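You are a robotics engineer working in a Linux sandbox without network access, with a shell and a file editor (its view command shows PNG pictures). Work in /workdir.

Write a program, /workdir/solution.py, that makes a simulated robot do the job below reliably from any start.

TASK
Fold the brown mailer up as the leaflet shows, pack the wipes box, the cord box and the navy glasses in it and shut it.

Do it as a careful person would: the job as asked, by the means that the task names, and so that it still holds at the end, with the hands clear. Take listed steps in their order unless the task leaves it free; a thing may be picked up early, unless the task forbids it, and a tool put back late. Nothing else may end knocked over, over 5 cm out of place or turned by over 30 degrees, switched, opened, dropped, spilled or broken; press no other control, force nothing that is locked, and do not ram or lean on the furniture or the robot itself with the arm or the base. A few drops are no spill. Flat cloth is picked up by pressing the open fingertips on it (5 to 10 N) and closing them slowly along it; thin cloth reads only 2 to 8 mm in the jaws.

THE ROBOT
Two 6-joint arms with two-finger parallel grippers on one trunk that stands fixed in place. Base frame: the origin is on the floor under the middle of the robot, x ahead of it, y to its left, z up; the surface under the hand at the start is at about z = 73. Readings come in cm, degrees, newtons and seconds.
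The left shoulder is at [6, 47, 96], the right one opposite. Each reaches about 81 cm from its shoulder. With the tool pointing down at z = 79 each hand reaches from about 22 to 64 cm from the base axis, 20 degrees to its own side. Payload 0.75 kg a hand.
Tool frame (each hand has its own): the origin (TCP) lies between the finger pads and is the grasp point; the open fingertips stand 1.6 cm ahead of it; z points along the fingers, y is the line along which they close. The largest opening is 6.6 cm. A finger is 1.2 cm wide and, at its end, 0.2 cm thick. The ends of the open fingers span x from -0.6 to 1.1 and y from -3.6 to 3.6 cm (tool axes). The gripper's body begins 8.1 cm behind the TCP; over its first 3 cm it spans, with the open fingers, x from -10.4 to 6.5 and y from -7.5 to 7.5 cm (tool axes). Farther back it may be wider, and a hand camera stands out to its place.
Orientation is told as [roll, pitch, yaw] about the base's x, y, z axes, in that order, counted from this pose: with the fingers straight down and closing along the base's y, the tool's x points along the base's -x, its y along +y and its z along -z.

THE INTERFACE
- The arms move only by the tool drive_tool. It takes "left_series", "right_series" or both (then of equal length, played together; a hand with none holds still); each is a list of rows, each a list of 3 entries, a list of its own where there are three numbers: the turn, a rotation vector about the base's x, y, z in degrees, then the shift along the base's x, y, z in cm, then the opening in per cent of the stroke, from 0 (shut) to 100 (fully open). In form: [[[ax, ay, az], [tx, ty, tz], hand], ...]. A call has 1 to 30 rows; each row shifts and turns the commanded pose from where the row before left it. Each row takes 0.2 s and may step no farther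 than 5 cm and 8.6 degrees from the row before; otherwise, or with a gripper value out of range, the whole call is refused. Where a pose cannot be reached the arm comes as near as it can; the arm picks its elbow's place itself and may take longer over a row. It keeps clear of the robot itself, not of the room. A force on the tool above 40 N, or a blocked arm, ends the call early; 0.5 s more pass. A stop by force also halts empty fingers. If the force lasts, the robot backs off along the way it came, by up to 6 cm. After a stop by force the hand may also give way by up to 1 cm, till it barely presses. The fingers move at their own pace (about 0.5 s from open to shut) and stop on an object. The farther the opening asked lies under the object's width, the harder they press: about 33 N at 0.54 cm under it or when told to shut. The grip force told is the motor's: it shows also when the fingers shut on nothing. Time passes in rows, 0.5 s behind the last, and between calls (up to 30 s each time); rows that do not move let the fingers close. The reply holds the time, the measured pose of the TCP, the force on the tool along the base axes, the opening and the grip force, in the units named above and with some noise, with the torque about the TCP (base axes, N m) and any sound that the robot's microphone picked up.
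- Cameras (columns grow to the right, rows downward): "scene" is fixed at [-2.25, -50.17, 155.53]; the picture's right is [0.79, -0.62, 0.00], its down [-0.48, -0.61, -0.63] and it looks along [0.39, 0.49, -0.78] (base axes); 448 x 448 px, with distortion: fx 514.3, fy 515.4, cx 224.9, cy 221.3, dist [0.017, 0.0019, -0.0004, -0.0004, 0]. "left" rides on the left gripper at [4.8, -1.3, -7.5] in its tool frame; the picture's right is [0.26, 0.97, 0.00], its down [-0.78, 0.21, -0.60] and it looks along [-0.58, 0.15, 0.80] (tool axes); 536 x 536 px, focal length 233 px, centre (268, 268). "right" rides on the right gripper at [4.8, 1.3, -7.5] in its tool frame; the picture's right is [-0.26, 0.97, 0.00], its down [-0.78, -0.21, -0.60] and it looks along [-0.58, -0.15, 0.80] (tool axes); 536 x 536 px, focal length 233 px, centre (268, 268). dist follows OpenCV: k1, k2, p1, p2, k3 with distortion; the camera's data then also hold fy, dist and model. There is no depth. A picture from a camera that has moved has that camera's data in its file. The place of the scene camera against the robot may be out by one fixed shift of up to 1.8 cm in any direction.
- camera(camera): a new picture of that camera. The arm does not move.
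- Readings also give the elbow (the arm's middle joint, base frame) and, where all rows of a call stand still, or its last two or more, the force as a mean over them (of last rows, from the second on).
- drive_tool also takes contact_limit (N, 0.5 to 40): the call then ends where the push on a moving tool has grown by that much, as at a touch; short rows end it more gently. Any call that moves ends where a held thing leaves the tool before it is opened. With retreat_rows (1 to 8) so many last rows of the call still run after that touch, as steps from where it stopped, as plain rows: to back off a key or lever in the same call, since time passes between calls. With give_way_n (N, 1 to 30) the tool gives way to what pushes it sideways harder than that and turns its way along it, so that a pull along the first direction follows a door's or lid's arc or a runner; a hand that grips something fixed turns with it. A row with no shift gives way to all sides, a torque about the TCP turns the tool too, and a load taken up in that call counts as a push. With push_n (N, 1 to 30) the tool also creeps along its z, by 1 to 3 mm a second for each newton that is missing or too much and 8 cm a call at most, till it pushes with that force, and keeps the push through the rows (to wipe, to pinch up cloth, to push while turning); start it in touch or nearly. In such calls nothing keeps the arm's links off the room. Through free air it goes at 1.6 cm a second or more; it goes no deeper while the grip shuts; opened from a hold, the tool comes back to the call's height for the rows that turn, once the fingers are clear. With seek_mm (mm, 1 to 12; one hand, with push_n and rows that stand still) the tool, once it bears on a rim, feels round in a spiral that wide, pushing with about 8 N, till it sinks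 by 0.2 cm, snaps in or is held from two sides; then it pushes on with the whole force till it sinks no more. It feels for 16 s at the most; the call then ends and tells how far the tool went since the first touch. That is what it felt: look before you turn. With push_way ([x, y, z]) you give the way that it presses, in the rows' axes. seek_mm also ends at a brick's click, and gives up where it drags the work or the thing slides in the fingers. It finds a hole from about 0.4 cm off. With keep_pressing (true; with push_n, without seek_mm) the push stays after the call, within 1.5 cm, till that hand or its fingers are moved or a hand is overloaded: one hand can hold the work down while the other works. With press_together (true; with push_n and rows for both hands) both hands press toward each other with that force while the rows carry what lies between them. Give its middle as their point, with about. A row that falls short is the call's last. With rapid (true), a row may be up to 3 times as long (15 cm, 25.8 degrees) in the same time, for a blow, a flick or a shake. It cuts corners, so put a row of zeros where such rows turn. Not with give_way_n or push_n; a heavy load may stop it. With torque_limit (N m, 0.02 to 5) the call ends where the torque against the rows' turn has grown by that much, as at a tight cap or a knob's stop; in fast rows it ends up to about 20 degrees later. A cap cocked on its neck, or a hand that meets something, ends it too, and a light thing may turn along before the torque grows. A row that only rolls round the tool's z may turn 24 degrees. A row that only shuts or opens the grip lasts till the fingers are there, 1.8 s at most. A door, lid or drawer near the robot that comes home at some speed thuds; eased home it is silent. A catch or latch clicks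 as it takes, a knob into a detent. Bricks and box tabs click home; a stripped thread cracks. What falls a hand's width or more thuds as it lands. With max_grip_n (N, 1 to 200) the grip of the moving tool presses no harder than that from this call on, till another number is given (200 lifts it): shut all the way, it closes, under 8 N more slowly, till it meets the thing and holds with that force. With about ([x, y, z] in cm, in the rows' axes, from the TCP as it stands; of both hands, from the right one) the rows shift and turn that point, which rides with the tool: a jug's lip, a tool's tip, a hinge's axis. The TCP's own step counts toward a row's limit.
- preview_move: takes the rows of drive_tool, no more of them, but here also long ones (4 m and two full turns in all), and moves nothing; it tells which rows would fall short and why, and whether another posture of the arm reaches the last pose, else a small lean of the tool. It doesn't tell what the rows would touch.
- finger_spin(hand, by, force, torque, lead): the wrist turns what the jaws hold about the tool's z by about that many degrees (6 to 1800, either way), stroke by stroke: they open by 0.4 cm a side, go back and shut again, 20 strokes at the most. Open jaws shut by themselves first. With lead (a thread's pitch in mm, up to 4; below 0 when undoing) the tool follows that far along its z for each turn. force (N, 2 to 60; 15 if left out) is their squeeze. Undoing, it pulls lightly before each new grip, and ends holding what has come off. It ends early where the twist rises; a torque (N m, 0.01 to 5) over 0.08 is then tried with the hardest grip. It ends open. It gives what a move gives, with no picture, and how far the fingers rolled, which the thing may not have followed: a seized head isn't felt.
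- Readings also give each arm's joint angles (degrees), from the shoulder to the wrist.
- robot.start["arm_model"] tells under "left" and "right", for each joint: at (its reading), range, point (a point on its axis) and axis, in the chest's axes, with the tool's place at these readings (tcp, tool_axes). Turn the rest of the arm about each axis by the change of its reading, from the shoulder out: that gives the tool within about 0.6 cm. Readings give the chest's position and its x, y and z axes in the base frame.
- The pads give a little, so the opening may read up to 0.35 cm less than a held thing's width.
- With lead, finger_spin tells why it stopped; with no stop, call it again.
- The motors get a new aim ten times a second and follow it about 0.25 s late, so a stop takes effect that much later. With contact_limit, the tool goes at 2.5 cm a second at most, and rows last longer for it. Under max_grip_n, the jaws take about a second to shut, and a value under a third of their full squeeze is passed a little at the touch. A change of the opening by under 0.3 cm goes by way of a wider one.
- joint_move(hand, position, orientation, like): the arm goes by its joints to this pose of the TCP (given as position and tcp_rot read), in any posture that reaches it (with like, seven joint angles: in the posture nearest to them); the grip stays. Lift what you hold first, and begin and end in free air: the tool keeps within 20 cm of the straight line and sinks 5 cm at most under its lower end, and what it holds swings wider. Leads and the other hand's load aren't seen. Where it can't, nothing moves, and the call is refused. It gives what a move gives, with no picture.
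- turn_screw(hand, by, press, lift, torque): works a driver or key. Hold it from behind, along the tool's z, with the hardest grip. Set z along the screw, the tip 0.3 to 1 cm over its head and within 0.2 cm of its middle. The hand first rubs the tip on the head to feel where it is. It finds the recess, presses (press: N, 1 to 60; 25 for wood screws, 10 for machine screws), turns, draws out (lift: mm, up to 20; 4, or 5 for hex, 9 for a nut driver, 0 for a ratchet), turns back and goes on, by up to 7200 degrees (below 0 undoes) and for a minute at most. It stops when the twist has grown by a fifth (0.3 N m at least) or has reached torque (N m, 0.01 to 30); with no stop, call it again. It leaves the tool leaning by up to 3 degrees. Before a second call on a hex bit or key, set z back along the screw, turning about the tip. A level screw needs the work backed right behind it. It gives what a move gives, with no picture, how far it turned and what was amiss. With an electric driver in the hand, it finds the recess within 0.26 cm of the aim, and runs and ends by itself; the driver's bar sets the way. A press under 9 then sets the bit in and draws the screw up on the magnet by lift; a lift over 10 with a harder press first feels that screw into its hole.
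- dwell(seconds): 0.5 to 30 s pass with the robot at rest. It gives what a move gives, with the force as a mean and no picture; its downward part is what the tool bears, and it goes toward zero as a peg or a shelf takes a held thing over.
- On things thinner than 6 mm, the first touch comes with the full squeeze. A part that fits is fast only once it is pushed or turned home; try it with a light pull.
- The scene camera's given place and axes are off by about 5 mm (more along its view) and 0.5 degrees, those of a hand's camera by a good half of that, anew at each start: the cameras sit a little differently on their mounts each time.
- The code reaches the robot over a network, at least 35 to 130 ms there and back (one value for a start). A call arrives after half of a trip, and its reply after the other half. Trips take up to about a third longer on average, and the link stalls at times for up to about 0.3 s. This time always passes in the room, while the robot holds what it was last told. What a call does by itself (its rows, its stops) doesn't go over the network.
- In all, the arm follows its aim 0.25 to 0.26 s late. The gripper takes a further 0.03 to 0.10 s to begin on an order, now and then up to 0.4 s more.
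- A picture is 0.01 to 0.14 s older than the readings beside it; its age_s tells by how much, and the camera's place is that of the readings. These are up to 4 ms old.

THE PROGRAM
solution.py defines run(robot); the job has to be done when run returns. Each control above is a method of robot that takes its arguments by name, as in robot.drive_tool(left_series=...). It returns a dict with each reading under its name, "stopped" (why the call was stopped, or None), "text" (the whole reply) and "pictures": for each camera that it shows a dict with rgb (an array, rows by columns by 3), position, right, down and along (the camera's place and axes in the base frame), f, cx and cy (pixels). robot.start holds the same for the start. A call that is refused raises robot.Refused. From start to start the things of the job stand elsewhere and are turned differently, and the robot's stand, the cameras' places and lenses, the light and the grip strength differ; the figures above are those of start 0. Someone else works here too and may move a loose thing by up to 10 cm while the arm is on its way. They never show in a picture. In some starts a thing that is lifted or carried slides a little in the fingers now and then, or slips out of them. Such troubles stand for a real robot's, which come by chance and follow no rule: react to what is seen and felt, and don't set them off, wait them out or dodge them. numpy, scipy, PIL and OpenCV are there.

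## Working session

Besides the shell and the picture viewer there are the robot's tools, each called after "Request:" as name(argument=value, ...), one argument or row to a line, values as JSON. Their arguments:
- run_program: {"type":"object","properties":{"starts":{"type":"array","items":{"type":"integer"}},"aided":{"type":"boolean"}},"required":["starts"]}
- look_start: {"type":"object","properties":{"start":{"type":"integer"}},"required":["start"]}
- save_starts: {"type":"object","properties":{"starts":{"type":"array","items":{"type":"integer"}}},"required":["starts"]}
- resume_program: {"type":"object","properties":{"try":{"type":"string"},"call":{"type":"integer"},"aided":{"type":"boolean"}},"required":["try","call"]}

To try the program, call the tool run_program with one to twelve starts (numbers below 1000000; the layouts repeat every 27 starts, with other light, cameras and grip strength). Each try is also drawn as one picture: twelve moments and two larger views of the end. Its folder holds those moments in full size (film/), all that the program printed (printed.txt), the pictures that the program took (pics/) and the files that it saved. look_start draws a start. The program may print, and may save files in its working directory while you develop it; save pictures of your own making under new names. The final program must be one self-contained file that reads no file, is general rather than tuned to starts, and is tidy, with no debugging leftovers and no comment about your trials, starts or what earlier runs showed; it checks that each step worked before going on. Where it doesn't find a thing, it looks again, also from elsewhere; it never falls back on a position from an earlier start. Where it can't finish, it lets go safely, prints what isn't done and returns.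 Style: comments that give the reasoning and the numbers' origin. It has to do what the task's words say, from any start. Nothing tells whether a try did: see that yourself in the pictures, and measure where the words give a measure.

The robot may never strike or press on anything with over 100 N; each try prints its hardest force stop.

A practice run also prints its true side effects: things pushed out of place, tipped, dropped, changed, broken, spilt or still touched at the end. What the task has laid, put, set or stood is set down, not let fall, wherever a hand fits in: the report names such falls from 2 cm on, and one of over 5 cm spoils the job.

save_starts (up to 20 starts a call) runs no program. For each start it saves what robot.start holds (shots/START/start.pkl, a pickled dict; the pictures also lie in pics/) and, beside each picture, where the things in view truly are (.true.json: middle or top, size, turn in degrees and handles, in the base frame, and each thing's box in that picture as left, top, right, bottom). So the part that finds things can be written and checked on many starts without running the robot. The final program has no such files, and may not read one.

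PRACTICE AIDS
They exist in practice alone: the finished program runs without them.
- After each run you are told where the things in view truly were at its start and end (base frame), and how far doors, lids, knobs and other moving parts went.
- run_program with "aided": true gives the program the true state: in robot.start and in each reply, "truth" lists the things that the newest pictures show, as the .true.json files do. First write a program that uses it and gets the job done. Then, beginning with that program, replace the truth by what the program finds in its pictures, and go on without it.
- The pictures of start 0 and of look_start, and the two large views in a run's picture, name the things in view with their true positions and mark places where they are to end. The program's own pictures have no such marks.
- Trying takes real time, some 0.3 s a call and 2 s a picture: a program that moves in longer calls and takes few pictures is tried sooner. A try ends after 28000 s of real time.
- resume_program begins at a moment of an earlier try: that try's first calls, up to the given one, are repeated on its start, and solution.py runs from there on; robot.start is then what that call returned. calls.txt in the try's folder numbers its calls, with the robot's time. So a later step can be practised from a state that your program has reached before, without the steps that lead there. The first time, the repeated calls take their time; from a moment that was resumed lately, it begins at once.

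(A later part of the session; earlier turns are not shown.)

```bash
cd /workdir && wc -l src/*.py && cat src/d_1hands.py
```

```text
   344 src/a_core.py
   144 src/b_model.py
   220 src/c_1view.py
   198 src/c_2track.py
   107 src/c_3things.py
   243 src/d_1hands.py
   367 src/d_2fold.py
   245 src/d_3pack.py
   170 src/d_4shut.py
  2038 total


# ---------------------------------------------------------------- getting about and looking

CORNER = 0.55       # half the width of a fingertip
TRIES = 4
# The left hand's tip, heading, dip and roll for the first pictures. The wrist is turned in many
# ways, so that each joint's miscount shows by itself.
SURVEY = ((34, 12, 20, 0, 80, 0), (28, 17, 12, -90, 90, -45), (41, 13, 18, -60, 60, 0), (37, 13, 18, -30, 65, 170),
          (40, 24, 13, -120, 30, 0), (34, 24, 11, -90, 45, -135), (41, 13, 14, -120, 30, 180), (35, 25, 16, -65, 45, 140))
# Two places for a camera beside the mailer, some 30 degrees apart as seen from it.
STATIONS = ((-2, 27, 24), (13, 31, 15))


def lowest_spot(axes, gap):
    """The corner of the fingertips that meets a level surface first."""
    return vec(0.4 - CORNER * np.tanh(30 * axes[2, 0]), -gap / 2 * np.tanh(30 * axes[2, 1]), 0)


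def deck_distance(points):
    """The robot's deck ends at x = 17.6 and has its top at z = 83.3."""
    return np.maximum(points[:, 0] - 17.6, points[:, 2] - 83.3).min()


def watching(side, eye, target):
    """The pose that aims a hand's camera at a target; the fingers leave the most in view 8 degrees off their line."""
    sight = target - eye
    axes = aim(atan2(sight[1], sight[0]), atan2(-sight[2], np.hypot(*sight[:2])) + 8)
    return Pose(eye - axes @ (mount(side)[0] - TIP * Z), axes, STROKE)


class Hands:
    """Moves the hands round the mailer, and keeps up with how it lies."""

    def __init__(self, robot):
        self.rig = Rig(robot)
        self.arms = self.rig.arms
        self.mailer = None  # as it should be now
        self.seen = None    # as it was at the last full look
        self.halted = False
        self.holds = {}     # where on the mailer a hand holds it down
        self.spot = None    # where the mailer has to lie for the work in hand

    def go(self, paths, **options):
        self.halted = False
        if not self.rig.move(paths, **options):
            raise Trouble("an arm was stopped")

    def work(self, paths, **options):
        """A stroke against the card. After a stop close to its end, the further strokes are left out, up to the
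        move that lets go."""
        holding = {side: arm.goal._replace(push=0.8 * arm.goal.push) for side, arm in self.arms.items() if side not in paths}
        if not self.halted and not self.rig.move(paths, **options):
            self.halted = True
            rep('!! halted', *SIDES)
            if holding:     # a stop ends the other hand's push too
                self.rig.move(holding)
            if any(self.arms[side].miss(end_of(path)) > 3 for side, path in paths.items()):
                raise Trouble("an arm was stopped")

    def place(self, paths, **options):
        if not self.rig.place(paths, **options):
            raise Trouble("an arm was stopped")

    def clearance(self, side, pose):
        """How far a hand keeps from the mailer, the deck, and things up to 2 cm high on the table."""
        points = hand_points(side, pose)
        return min(self.mailer.distance(points), deck_distance(points), points[:, 2].min() - TABLE - 2)

    def route(self, side, start, end):
        """The way between two poses that keeps clear best: straight, or round the side."""
        arm, ways = self.arms[side], [[start, end]]
        other = KDTree(hand_points(-side, self.arms[-side].goal))
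        for v, z in itertools.product((22, 30), (16, 11)):
            hub = self.mailer.pose(side, (-3, v, z), start.axes).tip
            middle = arm.between(start, end, 0.5)._replace(tip=hub)
            wide = [shifted(pose, side * Y * np.clip(side * (hub - pose.tip)[1], 0, 12)) for pose in (start, end)]
            ways += [[start, middle, end], [start, start._replace(tip=hub), end._replace(tip=hub), end],
                     [start, wide[0], middle, wide[1], end]]
        best, least = None, np.inf
        for way in ways:
            risk = 0.0
            for a, b in zip(way, way[1:]):
                count = int(max(np.linalg.norm(b.tip - a.tip) / 2.5, arm.swing(a, b) / 12)) + 1
                for pose in (arm.between(a, b, (k + 0.5) / count) for k in range(count) if risk < least):
                    room = min(self.clearance(side, pose), arm.slack(pose) / 3 + 2,
                               other.query(hand_points(side, pose), distance_upper_bound=3)[0].min() - 1)
                    risk += max(0.0, 1.8 - room) ** 3
            if risk < least:
                best, least = way, risk
            if least < 0.2:
                break
        DEV_ROUTE(locals())
        return best

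    def travel(self, targets, approach=0.0, within=2.0):
        """Bring hands to poses in free air: out along the fingers, across, and in along the fingers."""
        paths = {}
        for side, target in targets.items():
            here = backed(self.arms[side].goal, 0)
            clear = next((pose for pose in (backed(here, distance) for distance in range(8))
                          if self.clearance(side, pose) > 2), backed(here, 8))
            slowing = [backed(target, distance) for distance in (3, 1.5, 0.5, 0) if distance < approach]
            paths[side] = [here, *self.route(side, clear, backed(target, approach)), *slowing]
            self.holds.pop(side, None)
        self.place(paths, within=within, pace=4.0)

    def withdraw(self):
        """Let go of whatever the hands hold or press on, and back them off."""
        order = sorted(self.arms.items(), key=lambda item: item[0] in self.holds)
        self.rig.carrying, self.halted, self.holds = False, False, {}
        for side, arm in order:
            pose = arm.pose()._replace(gap=min(arm.opening + 1.5, STROKE) if arm.opening > 0.1 else 0.0)
            self.rig.move({side: pose}, rest=2, max_grip_n=200)
            if self.mailer and self.clearance(side, pose) < 2:
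                self.rig.move({side: backed(pose, 5)}, pace=1.5, free=True)

    def view(self, side):
        picture = self.rig.robot.camera(camera=NAME[side])["pictures"][NAME[side]]
        return View(self.arms[side], picture, self.arms[-side])

    def survey(self):
        """Calibrate on the flat blank. Gives the pictures."""
        for _ in range(3):
            views = []
            for *tip, heading, dip, roll in SURVEY:
                self.rig.move({side: Mailer(0, 0, 0).pose(side, tip, aim(heading, dip, roll), STROKE) for side in SIDES},
                              pace=4.0, rest=1, free=True)
                views += [self.view(side) for side in SIDES]
            self.mailer = self.seen = calibrate(views)
            if self.mailer:
                return views
        raise Trouble("the flat mailer was not found")

    def lookout(self, side, station=STATIONS[0], target=(2, 0, 2)):
        """The pose for a picture of the mailer. The stations go with it only as far as the arms reach them well."""
        origin = vec(*np.clip(self.mailer.centre[:2], (30, -7), (40, 7)), TABLE)
        return watching(side, origin + vec(1, side, 1) * station, self.mailer.centre + self.mailer.axes @ target)

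    def look(self, expected=None):
        """Look at the mailer with the free hands; `expected` gives the creases that were just worked on."""
        self.mailer = self.mailer.folded(expected or {})
        corners = dict(zip(PANELS, self.mailer.corners()))
        middle = np.mean([corners[name].mean(0) for name in expected or ["lid"]], 0)
        target = np.minimum(0.6 * (middle - self.mailer.centre) @ self.mailer.axes, (12, 12, 4))
        views = [self.view(side) for side in self.holds]
        free = [side for side in SIDES if side not in self.holds]
        for station in STATIONS[::-1]:
            self.travel({side: self.lookout(side, station, target) for side in free})
            views += [self.view(side) for side in free]
        self.follow(views, self.seen)
        self.seen = self.mailer
        return views

    def glance(self):
        """Check on the mailer from where the hands are."""
        self.follow([self.view(side) for side in SIDES], self.mailer)

    def follow(self, views, before):
        expected, found = self.mailer, track(views, self.mailer, before)
        if not found:
            raise Trouble("the mailer was not recognised")
        self.mailer = found
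        if self.holds and np.linalg.norm(found.centre - expected.centre) > 2.5:
            raise Trouble("the mailer has got away from the holding hand")

    def realign(self):
        """Bring the mailer to its spot, square to the robot. The arms reach all of it only within these bounds."""
        for attempt in range(TRIES if self.spot else 0):
            ahead, aside = self.mailer.centre[:2] - self.spot
            if -1.1 < ahead < 1.4 and abs(aside) < 2 and abs(self.mailer.yaw) < 6:
                return
            self.drag(attempt)

    def drag(self, attempt):
        """Slide the mailer under the fingertips: pressed on a side that lies flat, on the base beside one that is
        half raised, or on the top of one that stands."""
        def pressing(side, share):
            mailer = start.toward(*self.spot, share)
            outer = start.angles["outer", side]
            if start.angles["back"] < 5:
                point, heading, dip, roll = (8, 12, CARD), -90, 68, 180
            elif outer < 15:
                point, heading, dip, roll = (0, 15.0, CARD), -90, 68 if start.angles["back"] < 45 else 52, 180
            elif outer < 75:
                point, heading, dip, roll = (-0.3, 1.5, CARD), 0, 78, 180
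            else:
                point, heading, dip, roll = (-1.7, 9.55, WALL + CARD), -90, 40, 0
            axes = aim(heading - side * mailer.yaw, dip, roll)
            return mailer.pose(side, point, axes, spot=lowest_spot(axes, 0))

        start = self.mailer
        self.travel({side: shifted(pressing(side, 0), 1.5 * Z) for side in SIDES}, 6, 0.3)
        paths, load = {}, -(10 + 2 * attempt) * Z
        for side in SIDES:
            poses = [pressing(side, share) for share in np.linspace(0, 1, 5)]
            way = poses[-1].tip - poses[-2].tip
            pull = (5.0 + attempt) * way / (np.linalg.norm(way) + 0.05)
            paths[side] = [poses[0], poses[0]._replace(push=load), *(pose._replace(push=pull + load) for pose in poses[1:])]
        self.work(paths, pace=0.7)
        rep('dragged', *SIDES)
        self.go({side: [arm.pose()._replace(push=load), shifted(arm.pose(), 2 * Z)] for side, arm in self.arms.items()},
                pace=0.7, free=True)
        self.mailer = start.toward(*self.spot, 1)
        self.look()

    def until(self, done, step, *args):
        """Repeat a step till the mailer is seen to be as it should. Each step is told its try's number."""
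        upset = None
        for attempt in range(TRIES + 1):
            try:
                if upset:
                    self.withdraw()
                    self.look()
                    upset = None
                # Once a fold has been tried again, a little less will do.
                if done({name: angle * (1 + 0.025 * max(attempt - 1, 0)) for name, angle in self.mailer.angles.items()}):
                    return
                if attempt < TRIES:
                    rep(f"== {step.__name__}{args} {attempt}")
                    self.realign()
                    step(*args, attempt)
            except Trouble as trouble:
                rep(f"!! {trouble}", *SIDES)
                upset = trouble
        raise Trouble(f"the step '{step.__name__.replace('_', ' ')}' failed {TRIES} times")

    def hold_down(self, side, point, axes=aim(-90, 58, 180), gap=0.0):
        """Press the blank on the table with both fingertips; 22 N hold against a push of 10 N."""
        if self.holds.get(side) == point:
            return
        if -side in self.holds:
            self.travel({-side: self.lookout(-side)})
        pose = self.mailer.pose(side, (*point, CARD), axes, gap, spot=lowest_spot(axes, gap))
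        self.travel({side: shifted(pose, 1.2 * Z)}, 8, 0.3)
        self.go({side: [pose, pose._replace(push=-22 * Z)]}, pace=0.5)
        # Friction adds to the reading, which has to keep well under the 40 N that stop the robot.
        excess = np.linalg.norm(self.arms[side].force) - 24
        if excess > 2:
            self.go({side: pose._replace(push=(min(excess, 6) - 22) * Z)})
        self.holds[side] = point
        rep("held", side)
        self.glance()
```

```bash
cd /workdir && cat src/d_3pack.py
```

```text
# ---------------------------------------------------------------- packing

GRIP = 8        # newtons: ample for 40 g, and gentle on the glasses and the cartons
SEARCH = [(54, -22), (54, -37), (34, -38), (34, -23), (54, 20), (50, 33), (34, 24), (60, 8), (60, -8), (44, -52)]
Grip = namedtuple("Grip", "side point axes")


def gripping(grip, place, gap=0.0):
    """The hand's pose for a grip on a thing at a place."""
    return Pose(place.foot + rot_z(place.yaw) @ grip.point, rot_z(place.yaw) @ grip.axes, gap)


def at_height(pose, height):
    return shifted(pose, (TABLE + height - pose.tip[2]) * Z)


class Packer(Folder):
    def __init__(self, robot):
        super().__init__(robot)
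        self.ground = None
        self.places = {}    # where each thing that is still to be packed was last seen
        self.source = None  # the hand that last gripped a thing, and its pose then

    def withdraw(self):
        """Before letting go, put back what a hand still carries."""
        if self.rig.carrying and self.arms[self.source[0]].opening > 1:
            side, pose = self.source
            way = self.route(side, at_height(self.arms[side].goal, 9.5), at_height(pose, 9.5))
            self.rig.move({side: [*way, pose]}, pace=1.5)
        super().withdraw()

    def nearer_hand(self, point):
        return LEFT if point[1] > self.mailer.centre[1] else RIGHT

    def overlook(self, point):
        """A picture of the table round a point: from above, or aslant where the hand cannot get over it."""
        side = self.nearer_hand(point)
        for aside in range(0, 30, 4):
            y = point[1] + side * aside
            farthest = shoulder(side)[0] + np.sqrt(54 ** 2 - min(abs(y - shoulder(side)[1]), 47) ** 2)
            pose = Pose(vec(np.clip(point[0], 30, farthest), y, TABLE + 17), aim(90 * side, 90), STROKE)
            if aside or point[0] > farthest + 8:
                pose = watching(side, vec(np.clip(point[0] - 8, 24, farthest - 3), y + 5 * side, TABLE + 25), vec(*point[:2], TABLE))
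            sight = np.linspace(pose.tip, vec(*point[:2], TABLE), 12)[:-4]
            if min(self.clearance(side, pose), self.mailer.distance(sight), self.arms[side].slack(pose)) > 2.5:
                break
        self.travel({side: pose})
        return self.view(side)

    def find(self, thing):
        """Look for a thing where it lay last, then wherever a part of it shows, then all over the table."""
        points, followed = ([self.places[thing].foot] if thing in self.places else []) + SEARCH, []
        while points:
            whole, place = spot_thing(self.overlook(points.pop(0)), thing)
            if whole:
                self.places[thing] = place
                DEV_THING(thing, place)
                return place
            if place and len(followed) < 8 and all(np.linalg.norm(place.foot - foot) > 3 for foot in followed):
                followed.append(place.foot)
                points.insert(0, place.foot)
        raise Trouble(f"the {thing.name} was not found")

    def ease(self, grip, place):
        """How much room the joints and the hand have in a grip on a thing at a place; under 0.7 is too little."""
        pose, arm = gripping(grip, place, STROKE), self.arms[grip.side]
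        room = min(arm.slack(pose), arm.slack(shifted(pose, 9 * Z))) / 2
        if room < 0.7:
            return room
        hand = np.vstack([hand_points(grip.side, shifted(pose, up * Z)) for up in (0, 7)])
        return min(room, self.mailer.distance(hand), deck_distance(hand), 3)

    def best_grip(self, thing, place):
        """How to take a thing, if it can be: a box across its width, the glasses across one rim."""
        if thing is GLASSES:
            holds, points = [aim(0, 90, 0), aim(0, 90, 180)], [vec(-3.2, 0, 0.9), vec(3.2, 0, 0.9)]
        else:
            holds, points = [aim(heading, 70, roll) for heading in (0, 180) for roll in (0, 180)], [vec(0, 0, 0.55)]

        def merit(grip):
            pose = gripping(grip, place, STROKE)
            # The leaflet stands behind the work, from x = 59 on, and leans back by half its height.
            ahead = ((hand_points(grip.side, pose) - TABLE * Z) @ vec(1, 0, -0.5)).max() - 57
            return (self.ease(grip, place) - abs(self.arms[grip.side].joints_for(pose)[5]) / 200
                    + grip.side * place.foot[1] / 20 - max(ahead, 0) / 3)

        grips = itertools.starmap(Grip, itertools.product(SIDES, points, holds))
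        return max((grip for grip in grips if self.ease(grip, place) > 0.7), key=merit, default=None)

    def pick(self, thing, place, grip, attempt):
        """Grip a thing, with two last looks on the way down. Gives its place."""
        side = grip.side
        self.travel({side: shifted(gripping(grip, place, STROKE), 7 * Z)}, 0, 0.3)
        for last in (False, True):
            whole, seen = spot_thing(self.view(side), thing)
            rep(f'hover {whole} {seen and (seen.foot - place.foot)[:2]}')
            there = seen and np.linalg.norm(seen.foot - place.foot) < 2.5
            if not there and (whole or attempt % 2 == 0):
                self.places[thing] = seen or place
                raise Trouble(f"the {thing.name} is no longer where it was")
            if whole and (not last or np.linalg.norm(seen.foot - place.foot) > 0.5):
                place = Place(seen.foot, place.yaw + wrap(seen.yaw - place.yaw, 180))
            DEV_THING(thing, place)
            pose = gripping(grip, place, STROKE)
            self.place({side: at_height(pose, thing.size[2] + 1.2)}, within=0.2)
        self.place({side: pose}, pace=1.0, within=0.25)
        self.go({side: pose._replace(gap=0.0)}, rest=5, max_grip_n=GRIP)
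        rep('grip', side)
        if abs(self.arms[side].opening - thing.size[1] + 0.2) > 0.6:
            raise Trouble(f"the {thing.name} was missed")
        self.rig.carrying, self.source = True, (side, pose._replace(gap=0.0))
        return place

    def put(self, side, pose):
        """Lower what the hand holds till it rests, and open the fingers a little."""
        self.go({side: [shifted(pose, Z), pose._replace(push=-2 * Z)]}, pace=0.8)
        rep('set', side)
        self.rig.carrying = False
        self.go({side: pose._replace(gap=self.arms[side].opening + 1.0)}, rest=2, max_grip_n=200)

    def free_place(self, thing, places, barred):
        """The nearest place outside the barred cells where a thing has room and can be gripped, if there is one."""
        ground, place = self.ground, places[thing]
        grip = self.best_grip(thing, place)
        others = ground.cover([corners_of(other, there, 1.0) for other, there in places.items() if other is not thing])
        taken = ground.clutter | grown(~ground.table, 2) | others | ground.cover(self.mailer.corners())
        # What can be gripped is carried over the blank and the other things; anything else has to slide.
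        in_way = (ground.clutter if grip else taken) & ~ground.cover([corners_of(thing, place, 0.5)])
        options = []
        for spin in range(-60, 61, 15) if grip else [0]:
            feet = ground.room_for(corners_of(thing, Place(0, place.yaw + spin), 1.2), taken | barred)
            options += [(np.linalg.norm(foot - place.foot) + abs(spin) / 15, Place(foot, place.yaw + spin)) for foot in feet]
        for _, new in sorted(options, key=lambda option: option[0])[:400]:
            hold = grip or self.best_grip(thing, new)
            way = np.vstack([corners_of(thing, place), corners_of(thing, new)])
            if hold and self.ease(hold, new) > 2.5 and not (ground.cover([way]) & in_way).any():
                return new
        return None

    def move_aside(self, thing, barred, attempt):
        """Take a thing to the nearest free place. A box that is too far off to grip slides under the fingertips."""
        place = self.find(thing)
        grip, new = self.best_grip(thing, place), self.free_place(thing, self.places, barred)
        if not new:
            raise Trouble(f"there is no room for the {thing.name}")
        rep(f'aside {new}')
        if grip:
            place = self.pick(thing, place, grip, attempt)
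            self.go({grip.side: [shifted(gripping(grip, there), 3.5 * Z) for there in (place, new)]}, pace=1.5)
            self.put(grip.side, gripping(grip, new))
        else:
            side = self.nearer_hand(place.foot)
            reach = place.foot - shoulder(side)
            axes = aim(atan2(reach[1], reach[0]), np.interp(np.hypot(*reach[:2]), (52, 70), (70, 42)))
            first, last = (Pose(there.foot + thing.size[2] * Z - axes @ lowest_spot(axes, 0), axes, 2.4) for there in (place, new))
            load, pull = -(5 + attempt) * Z, 2 * unit(new.foot - place.foot)
            self.travel({side: shifted(first, Z)}, 4, 0.3)
            self.go({side: [first, first._replace(push=load), last._replace(push=load + pull), last._replace(push=load),
                            shifted(last, 2 * Z)]}, pace=0.7, free=True)
        self.places[thing] = new
        self.find(thing)

    def work_area(self, y, hand):
        """The cells which the blank and the low parts of the hands pass over, for folding at that y."""
        def patch(x, us, vs):
            return np.array([(x + u, y + v) for u in us for v in vs])

        stages = [self.mailer.toward(NEAR, y, share).corners() for share in np.linspace(0, 1, 4)]
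        swept = [np.vstack(panel) for panel in zip(*stages)] + [patch(NEAR, (0, FAR - NEAR + 5.5), (-SIDE_END, SIDE_END))]
        # Fingers get under the side strips' ends, and a camera passes low beside the tuck flap.
        return grown(self.ground.cover(swept), 1) | self.ground.cover(
            [patch(FAR, (-4.5, 2), (-27.3, 27.3)), patch(NEAR, (18.5, 24), (0, 20 * hand))])

    def make_room(self, views):
        """Choose how far to the left to fold and which hand lifts the lid, and move aside what is to be packed
        if it lies there."""
        def in_way(thing, area):
            return (self.ground.cover([corners_of(thing, self.places[thing])]) & area).sum() > 2

        def cost(plan):
            area = self.work_area(*plan)
            under = self.ground.cover([np.array([(FAR + u, plan[0] + v) for u in (-4, 2) for v in (-25, 25)])])
            return (abs(plan[0] - plan[1]) / 8 + sum(in_way(thing, area) for thing in THINGS)
                    + (area & grown(self.ground.clutter, 2)).sum() / 30 + (under & ~self.ground.table).sum() / 8)

        def can_clear(area):
            places = dict(self.places)
            for thing in THINGS:
                if in_way(thing, area):
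                    places[thing] = self.free_place(thing, places, area)
                    if not places[thing]:
                        return False
            return True

        views = views + [self.overlook(point) for point in SEARCH[:6]]
        for thing in THINGS:
            sightings = (spot_thing(view, thing) for view in views[::-1])
            self.places[thing] = next((place for whole, place in sightings if whole), None) or self.find(thing)
        self.ground = Ground(views, self.mailer, self.places)
        # Both arms can do all steps while the mailer is within 7 cm of the middle.
        plans = sorted(((y * hand, hand) for y in range(-2, 8) for hand in SIDES), key=cost)
        plan = next((plan for plan in plans if can_clear(self.work_area(*plan))), plans[0])
        area = self.work_area(*plan)
        rep(f'spot {plan} cost {cost(plan):.1f}')
        for thing in THINGS:
            self.until(lambda _: not in_way(thing, area), self.move_aside, thing, area)
        return plan

    def berth(self, thing, grip):
        """The hand's pose that lays the boxes side by side on the bottom, or the glasses across them."""
        mailer = self.mailer
        if thing is not GLASSES:
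            foot = mailer.centre + mailer.axes @ vec(0.3, 3.1 if thing is CORD else -3.1, CARD)
            return gripping(grip, Place(foot, mailer.yaw + (0 if grip.axes[0, 2] > 0 else 180)))
        foot = mailer.centre + mailer.axes @ vec(0.4, 0, CARD + WIPES.size[2] + 0.3)
        pose = max((gripping(grip, Place(foot, mailer.yaw + yaw)) for yaw in (90, -90)), key=self.arms[grip.side].slack)
        # Leaning the hand toward the robot keeps it off the lid.
        return pose._replace(axes=turn(-8 * mailer.axes[:, 1]) @ pose.axes)

    def is_packed(self, thing, views):
        if any(lies_inside(view, thing, self.mailer) for view in views if view.place[2] > TABLE + 16):
            del self.places[thing]
        return thing not in self.places

    def pack(self, thing, attempt):
        # After a slip the thing may have dropped into the tray.
        if attempt and self.is_packed(thing, self.look()):
            return
        place = self.find(thing)
        grip = self.best_grip(thing, place)
        if not grip:
            return self.move_aside(thing, False, attempt)
        self.pick(thing, place, grip, attempt)
        side, arm = grip.side, self.arms[grip.side]
        self.go({side: shifted(arm.goal, 7 * Z)}, pace=1.5)
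        self.travel({side: shifted(at_height(self.berth(thing, grip), 9.5), -2 * self.mailer.axes[:, 0])})
        self.glance()
        goal = self.berth(thing, grip)
        self.place({side: at_height(goal, 8.5)})
        self.put(side, goal)
        over = shifted(at_height(arm.goal, 9.5), -2 * self.mailer.axes[:, 0])
        self.go({side: [at_height(arm.goal, 8.5), over, over._replace(gap=STROKE)]}, pace=1.5, rest=2, free=True)
        self.is_packed(thing, [self.view(side), *self.look()])
```

```bash
cd /workdir && cat src/a_core.py
```

```text
import itertools
import re
from collections import namedtuple
from functools import cache, cached_property

import cv2
import numpy as np
from scipy.linalg import block_diag
from scipy.optimize import least_squares
from scipy.spatial import KDTree
from scipy.spatial.transform import Rotation

# ---------------------------------------------------------------- geometry
# Lengths are in cm, angles in degrees and forces in newtons throughout.

X, Y, Z = np.eye(3)
LEFT, RIGHT = 1, -1
SIDES = (LEFT, RIGHT)
NAME = {LEFT: "left", RIGHT: "right"}


class Trouble(Exception):
    """A step could not be done; the text says which."""


def vec(*values):
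    return np.array(values, float)


def unit(v):
    return np.asarray(v, float) / np.linalg.norm(v)


def sin(angle):
    return np.sin(np.radians(angle))


def cos(angle):
    return np.cos(np.radians(angle))


def atan2(y, x):
    return np.degrees(np.arctan2(y, x))


def wrap(angle, period=360.0):
    return (angle + period / 2) % period - period / 2


def rot_x(a):
    c, s = cos(a), sin(a)
    return np.array([[1, 0, 0], [0, c, -s], [0, s, c]])


def rot_y(a):
    c, s = cos(a), sin(a)
    return np.array([[c, 0, s], [0, 1, 0], [-s, 0, c]])


def rot_z(a):
    c, s = cos(a), sin(a)
    return np.array([[c, -s, 0], [s, c, 0], [0, 0, 1]])


def turn(rotation_vector):
    return Rotation.from_rotvec(rotation_vector, degrees=True).as_matrix()


def turn_of(matrix):
    return Rotation.from_matrix(matrix).as_rotvec(degrees=True)


def tool_axes(along, x_hint):
    """The tool's axes with the fingers along a direction and x as near to a hint as can be."""
    z = unit(along)
    x = unit(x_hint - z * (x_hint @ z))
    return np.column_stack([x, np.cross(z, x), z])


# ---------------------------------------------------------------- the arms
# Link lengths and joint ranges are those of robot.start["arm_model"].

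ELBOW = vec(5.955, 0, 30)
FOREARM, HAND = 30.0, 19.97
TIP = 1.6                       # the fingertips stand this far ahead of the TCP
STROKE = 6.6
FLANGE = np.array([[0, 0, 1.0], [0, 1, 0], [-1, 0, 0]])
JOINT_LOW, JOINT_HIGH = vec(-175, -104, 2, -175, -105, -175), vec(175, 70, 178, 175, 126, 175)
# The joints are springs with friction. Measured as command minus reading: degrees lost to
# friction, degrees of sag per N m of weight, and degrees given per N m from outside.
FRICTION = vec(0.29, 0.62, 0.43, 0.04, 0.08, 0.24)
SAG = vec(0, -0.11, -0.24, -1.2, -0.6, -0.8)
GIVE = vec(0.6, 0.22, 0.25, 0.72, 0.72, 1.0)

# A hand's goal: the point between the fingertips, the tool's axes, the opening, the force to exert.
Pose = namedtuple("Pose", "tip axes gap push", defaults=(np.zeros(3),))


def shoulder(side):
    return vec(6, 47 * side, 96)


def chain(side, q):
    """TCP, tool axes, and a point and the axis of each joint, at the joint angles q."""
    waist = rot_z(q[0])
    upper = waist @ rot_y(q[1])
    fore = upper @ rot_y(q[2] - 90)
    rolled = fore @ rot_x(q[3])
    hand = rolled @ rot_y(q[4]) @ rot_x(q[5])
    root = shoulder(side)
    elbow = root + upper @ ELBOW
    wrist = elbow + fore[:, 0] * FOREARM
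    points = np.array([root, root, elbow, wrist, wrist, wrist])
    axes = np.array([Z, waist[:, 1], waist[:, 1], fore[:, 0], rolled[:, 1], hand[:, 0]])
    return wrist + hand[:, 0] * HAND, hand @ FLANGE, points, axes


def solve_joints(side, tcp, axes, near=None):
    """The joint angles for a pose: with the wrist bent down, or the way that is nearer to `near`."""
    reach = tcp - axes[:, 2] * HAND - shoulder(side)
    upper, bend = np.linalg.norm(ELBOW), atan2(ELBOW[0], ELBOW[2])
    span = min(np.linalg.norm(reach), upper + FOREARM - 1e-6)
    lift = np.degrees(np.arccos((upper ** 2 + span ** 2 - FOREARM ** 2) / (2 * upper * span)))
    inner = np.degrees(np.arccos((upper ** 2 + FOREARM ** 2 - span ** 2) / (2 * upper * FOREARM)))
    arm = vec(atan2(reach[1], reach[0]), atan2(np.hypot(*reach[:2]), reach[2]) - lift - bend,
              180 - inner + bend)
    w = (rot_z(arm[0]) @ rot_y(arm[1] + arm[2] - 90)).T @ axes @ FLANGE.T
    wrist = vec(atan2(w[1, 0], -w[2, 0]), atan2(np.hypot(w[1, 0], w[2, 0]), w[0, 0]),
                atan2(w[0, 1], w[0, 2]))
    flipped = wrap(wrist * vec(1, -1, 1) + vec(180, 0, 180))
    if near is not None and abs(flipped - near[3:]).sum() < abs(wrist - near[3:]).sum():
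        wrist = flipped
    return np.r_[arm, wrist]


def hand_parts(side, pose):
    """The hand as convex pieces, each by its corners: fingers, rail, motor block, camera, wrist."""
    def block(x, y, z):
        return np.array(list(itertools.product(x, y, z)), float)

    half = pose.gap / 2
    # Distance behind the tip, half width and thickness of a finger, as the cameras show them.
    finger = np.vstack([block((-width, width), (half, half + thickness), (-back,))
                        for back, width, thickness in ((0, 0.55, 0.2), (4, 1.7, 2.1), (6.6, 2.7, 2.85), (9.3, 2.8, 2.85))])
    parts = (finger, finger * (1, -1, 1), block((-3, 3), (-7.5, 7.5), (-9.5, -13.6)),
             block((-10.8, -3), (-2.1, 2.1), (-10.6, -16.1)),
             block((3, 6.6), vec(-0.9, 0.9) - 1.3 * side, (-8.7, -11.1)), block((-3.2, 3), (-3, 3), (-13.6, -23.6)))
    return [part @ pose.axes.T + pose.tip for part in parts]


@cache
def hand_skin(side, gap):
    """Points on the hand, about a centimetre and a half apart, in its own axes."""
    share = np.linspace(0, 1, 9)[:, None, None, None]
    parts = hand_parts(side, Pose(np.zeros(3), np.eye(3), gap))
    points = np.vstack(parts + [(part[:, None] * share + part * (1 - share)).reshape(-1, 3) for part in parts])
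    return points[np.unique(np.round(points / 1.6), axis=0, return_index=True)[1]]


def hand_points(side, pose):
    return hand_skin(side, round(pose.gap)) @ pose.axes.T + pose.tip


def backed(pose, distance):
    """The pose drawn back along the fingers, with no force."""
    return pose._replace(tip=pose.tip - pose.axes[:, 2] * distance, push=np.zeros(3))


def shifted(pose, shift):
    return pose._replace(tip=pose.tip + shift, push=np.zeros(3))


def end_of(path):
    return path if isinstance(path, Pose) else path[-1]


class Arm:
    """Turns true poses into the commands that bring a soft, slightly miscounted arm there."""

    def __init__(self, side, reading):
        self.side, self.name = side, NAME[side]
        self.miscount = np.zeros(6)     # true joint angles minus read ones
        self.askew = np.zeros(6)        # turn and shift of the camera on its mount
        self.grey = np.full(3, 140.0)   # the bare table's colour to that camera
        self.drag = np.zeros(6)         # which way each joint last moved, from -1 to 1
        self.read(reading)
        self.goal = self.pose()
        self.resume()

    def read(self, reading):
        angles = np.delete(reading[self.name + "_joint angles"], 2).astype(float)
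        angles[[0, 3, 5]] *= -self.side
        self.read_tcp = vec(*reading[self.name + "_position"])
        self.read_axes = Rotation.from_euler(
            "xyz", reading[self.name + "_tcp_rot"], degrees=True).as_matrix() @ np.diag([-1, 1, -1])
        self.joints = solve_joints(self.side, self.read_tcp, self.read_axes, angles)
        self.opening = reading[self.name + "_opening"]
        self.force = vec(*reading.get(self.name + "_mean force", reading[self.name + "_wrist_force"]))

    def pose(self):
        """Where the hand truly is."""
        tcp, axes = chain(self.side, self.joints + self.miscount)[:2]
        return Pose(tcp + axes[:, 2] * TIP, axes, self.opening)

    def miss(self, pose):
        return np.linalg.norm(self.pose().tip - pose.tip)

    def is_free(self):
        """In free air a hand reads under 5 N, unless friction shows in that; 7 N push it off by 0.5 cm or more."""
        return np.linalg.norm(self.force) < 7 or self.miss(self.goal) < 0.4

    def resume(self, push=np.zeros(3)):
        """Plan on from where the hand is, exerting that force."""
        self.goal = self.pose()._replace(gap=self.goal.gap, push=push)
        self.planned = self.joints
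        self.command = self.command_for(self.joints, push)

    def joints_for(self, pose, near=None):
        tcp = pose.tip - pose.axes[:, 2] * TIP
        return solve_joints(self.side, tcp, pose.axes, near) - self.miscount

    def slack(self, pose):
        """How many degrees the joints keep from their ends, and the wrist from its dead point."""
        q = self.joints_for(pose)
        return min((q - JOINT_LOW).min(), (JOINT_HIGH - q).min(), q[2] - 14, q[4] - 14)

    def command_for(self, q, push):
        tcp, axes, points, pivots = chain(self.side, q)
        # Weight (N), centre and last carrying joint of the upper arm, the forearm and the hand.
        links = ((7.7, points[1] + 0.75 * (points[2] - points[1]), 1),
                 (7.3, points[2] + pivots[3] * 18.8, 2), (7.0, points[3] + axes @ vec(-2.2, 0, 9.8), 5))
        weight = sum((np.cross(centre - points, -load * Z) * pivots).sum(1) * (np.arange(6) <= last)
                     for load, centre, last in links) / 100
        outside = (np.cross(tcp + axes[:, 2] * TIP - points, push) * pivots).sum(1) / 100
        return chain(self.side, q + SAG * weight + FRICTION * self.drag + GIVE * outside)[:2]

    def step(self, pose):
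        """The turn and shift of the command that take the hand on to a pose close by."""
        q = self.joints_for(pose, self.planned)
        self.drag = np.clip(self.drag + (q - self.planned) / 0.06, -1, 1)
        before, self.command = self.command, self.command_for(q, pose.push)
        self.planned, self.goal = q, pose
        return turn_of(self.command[1] @ before[1].T), self.command[0] - before[0]

    def between(self, a, b, share):
        """A pose on the straight way from a to b.

        Wide turns follow the joints, which keeps the wrist clear of its dead point.
        """
        spin = turn_of(b.axes @ a.axes.T)
        axes = turn(spin * share) @ a.axes
        if self.swing(a, b) > 30:
            first, last = self.joints_for(a), self.joints_for(b)
            axes = chain(self.side, first + (last - first) * share + self.miscount)[1]
        return Pose(a.tip + (b.tip - a.tip) * share, axes, a.gap + (b.gap - a.gap) * share,
                    a.push + (b.push - a.push) * share)

    def swing(self, a, b):
        """How far the joint that turns most has to turn from a to b."""
        return abs(self.joints_for(b) - self.joints_for(a)).max()


class Rig:
    """Both arms, moved together along lists of poses."""

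    def __init__(self, robot):
        self.robot = robot
        self.arms = {side: Arm(side, robot.start) for side in SIDES}
        self.clicks = 0
        self.carrying = False

    def move(self, paths, pace=3.0, turn_pace=7.0, rest=0, free=False, **options):
        """Follow paths {side: poses} in step, at `pace` cm a row. False if the robot stopped short.

        With free, the hands end in free air, and their readings correct the planning.
        """
        paths = {side: [self.arms[side].goal, *([path] if isinstance(path, Pose) else path)]
                 for side, path in paths.items()}
        stages = []
        for index in range(1, max(map(len, paths.values()))):
            legs = {side: (path + path[-1:] * index)[index - 1:index + 1] for side, path in paths.items()}
            count = int(max(max(np.linalg.norm(b.tip - a.tip) / pace, np.linalg.norm(b.push - a.push) / 8,
                                self.arms[side].swing(a, b) / turn_pace)
                            for side, (a, b) in legs.items())) + 1
            stages += [{side: self.arms[side].between(a, b, k / count) for side, (a, b) in legs.items()}
                       for k in range(1, count + 1)]
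        stages += stages[-1:] * rest
        while stages:
            stages = self.play(stages, options)
        if stages is None:
            return False
        if free:
            loose = [side for side in paths if self.arms[side].is_free()]
            for side in loose:
                self.arms[side].resume()
            return len(loose) == len(paths)
        return True

    def play(self, stages, options):
        """Send as many stages as fit in one call. Gives those that remain, None if the way is barred."""
        rows, owners = {side: [] for side in stages[0]}, []
        for number, stage in enumerate(stages, 1):
            steps = {side: self.arms[side].step(pose) for side, pose in stage.items()}
            # A row may hold 8.6 degrees and 5 cm at the most, and a call 30 rows.
            parts = int(max(max(np.linalg.norm(spin) / 8.4, np.linalg.norm(shift) / 4.8)
                            for spin, shift in steps.values())) + 1
            for side, (spin, shift) in steps.items():
                opening = float(np.clip(stage[side].gap / STROKE * 100, 0, 100))
                rows[side] += [[(spin / parts).tolist(), (shift / parts).tolist(), opening]] * parts
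            owners += [number] * parts
            if len(owners) > 26:
                break
        reply = self.robot.drive_tool(**{NAME[side] + "_series": rows[side] for side in rows}, **options)
        self.clicks += reply["text"].count("click")
        still = {side: (arm.read_tcp, arm.read_axes) for side, arm in self.arms.items()
                 if all(np.linalg.norm(row[1]) < 0.01 for row in rows.get(side, ()))}
        for arm in self.arms.values():
            arm.read(reply)
        # A stop resets the commands of both hands, a pose out of reach that of the one.
        goals = {side: arm.goal for side, arm in self.arms.items()}
        reset = [arm for arm in self.arms.values()
                 if reply["stopped"] or arm.name + " hand out of reach" in reply["text"]]
        for arm in reset:
            arm.resume(-arm.force)
            arm.command = still.get(arm.side, arm.command)
        # Card that gives way between the fingers is taken for a lost load: both hands then go on.
        slid = re.search(r"stopped in row (\d+).*held thing left", reply["text"])
        if slid and self.carrying:
            self.carrying = False
        elif slid:
            number = owners[min(int(slid[1]), len(owners)) - 1]
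            return [{**goals, **stage} for stage in stages[min(number, len(stages) - 1):]]
        return None if reset else stages[owners[-1]:]

    def place(self, paths, within=0.1, **options):
        """Move through free air, and correct until the readings agree with the last poses."""
        ends = {side: end_of(path) for side, path in paths.items()}
        for _ in range(3):
            if not self.move(paths, free=True, **options):
                return False
            paths = {side: end for side, end in ends.items() if self.arms[side].miss(end) > within}
            if not paths:
                break
        return all(self.arms[side].miss(end) < 1.2 for side, end in paths.items())
```

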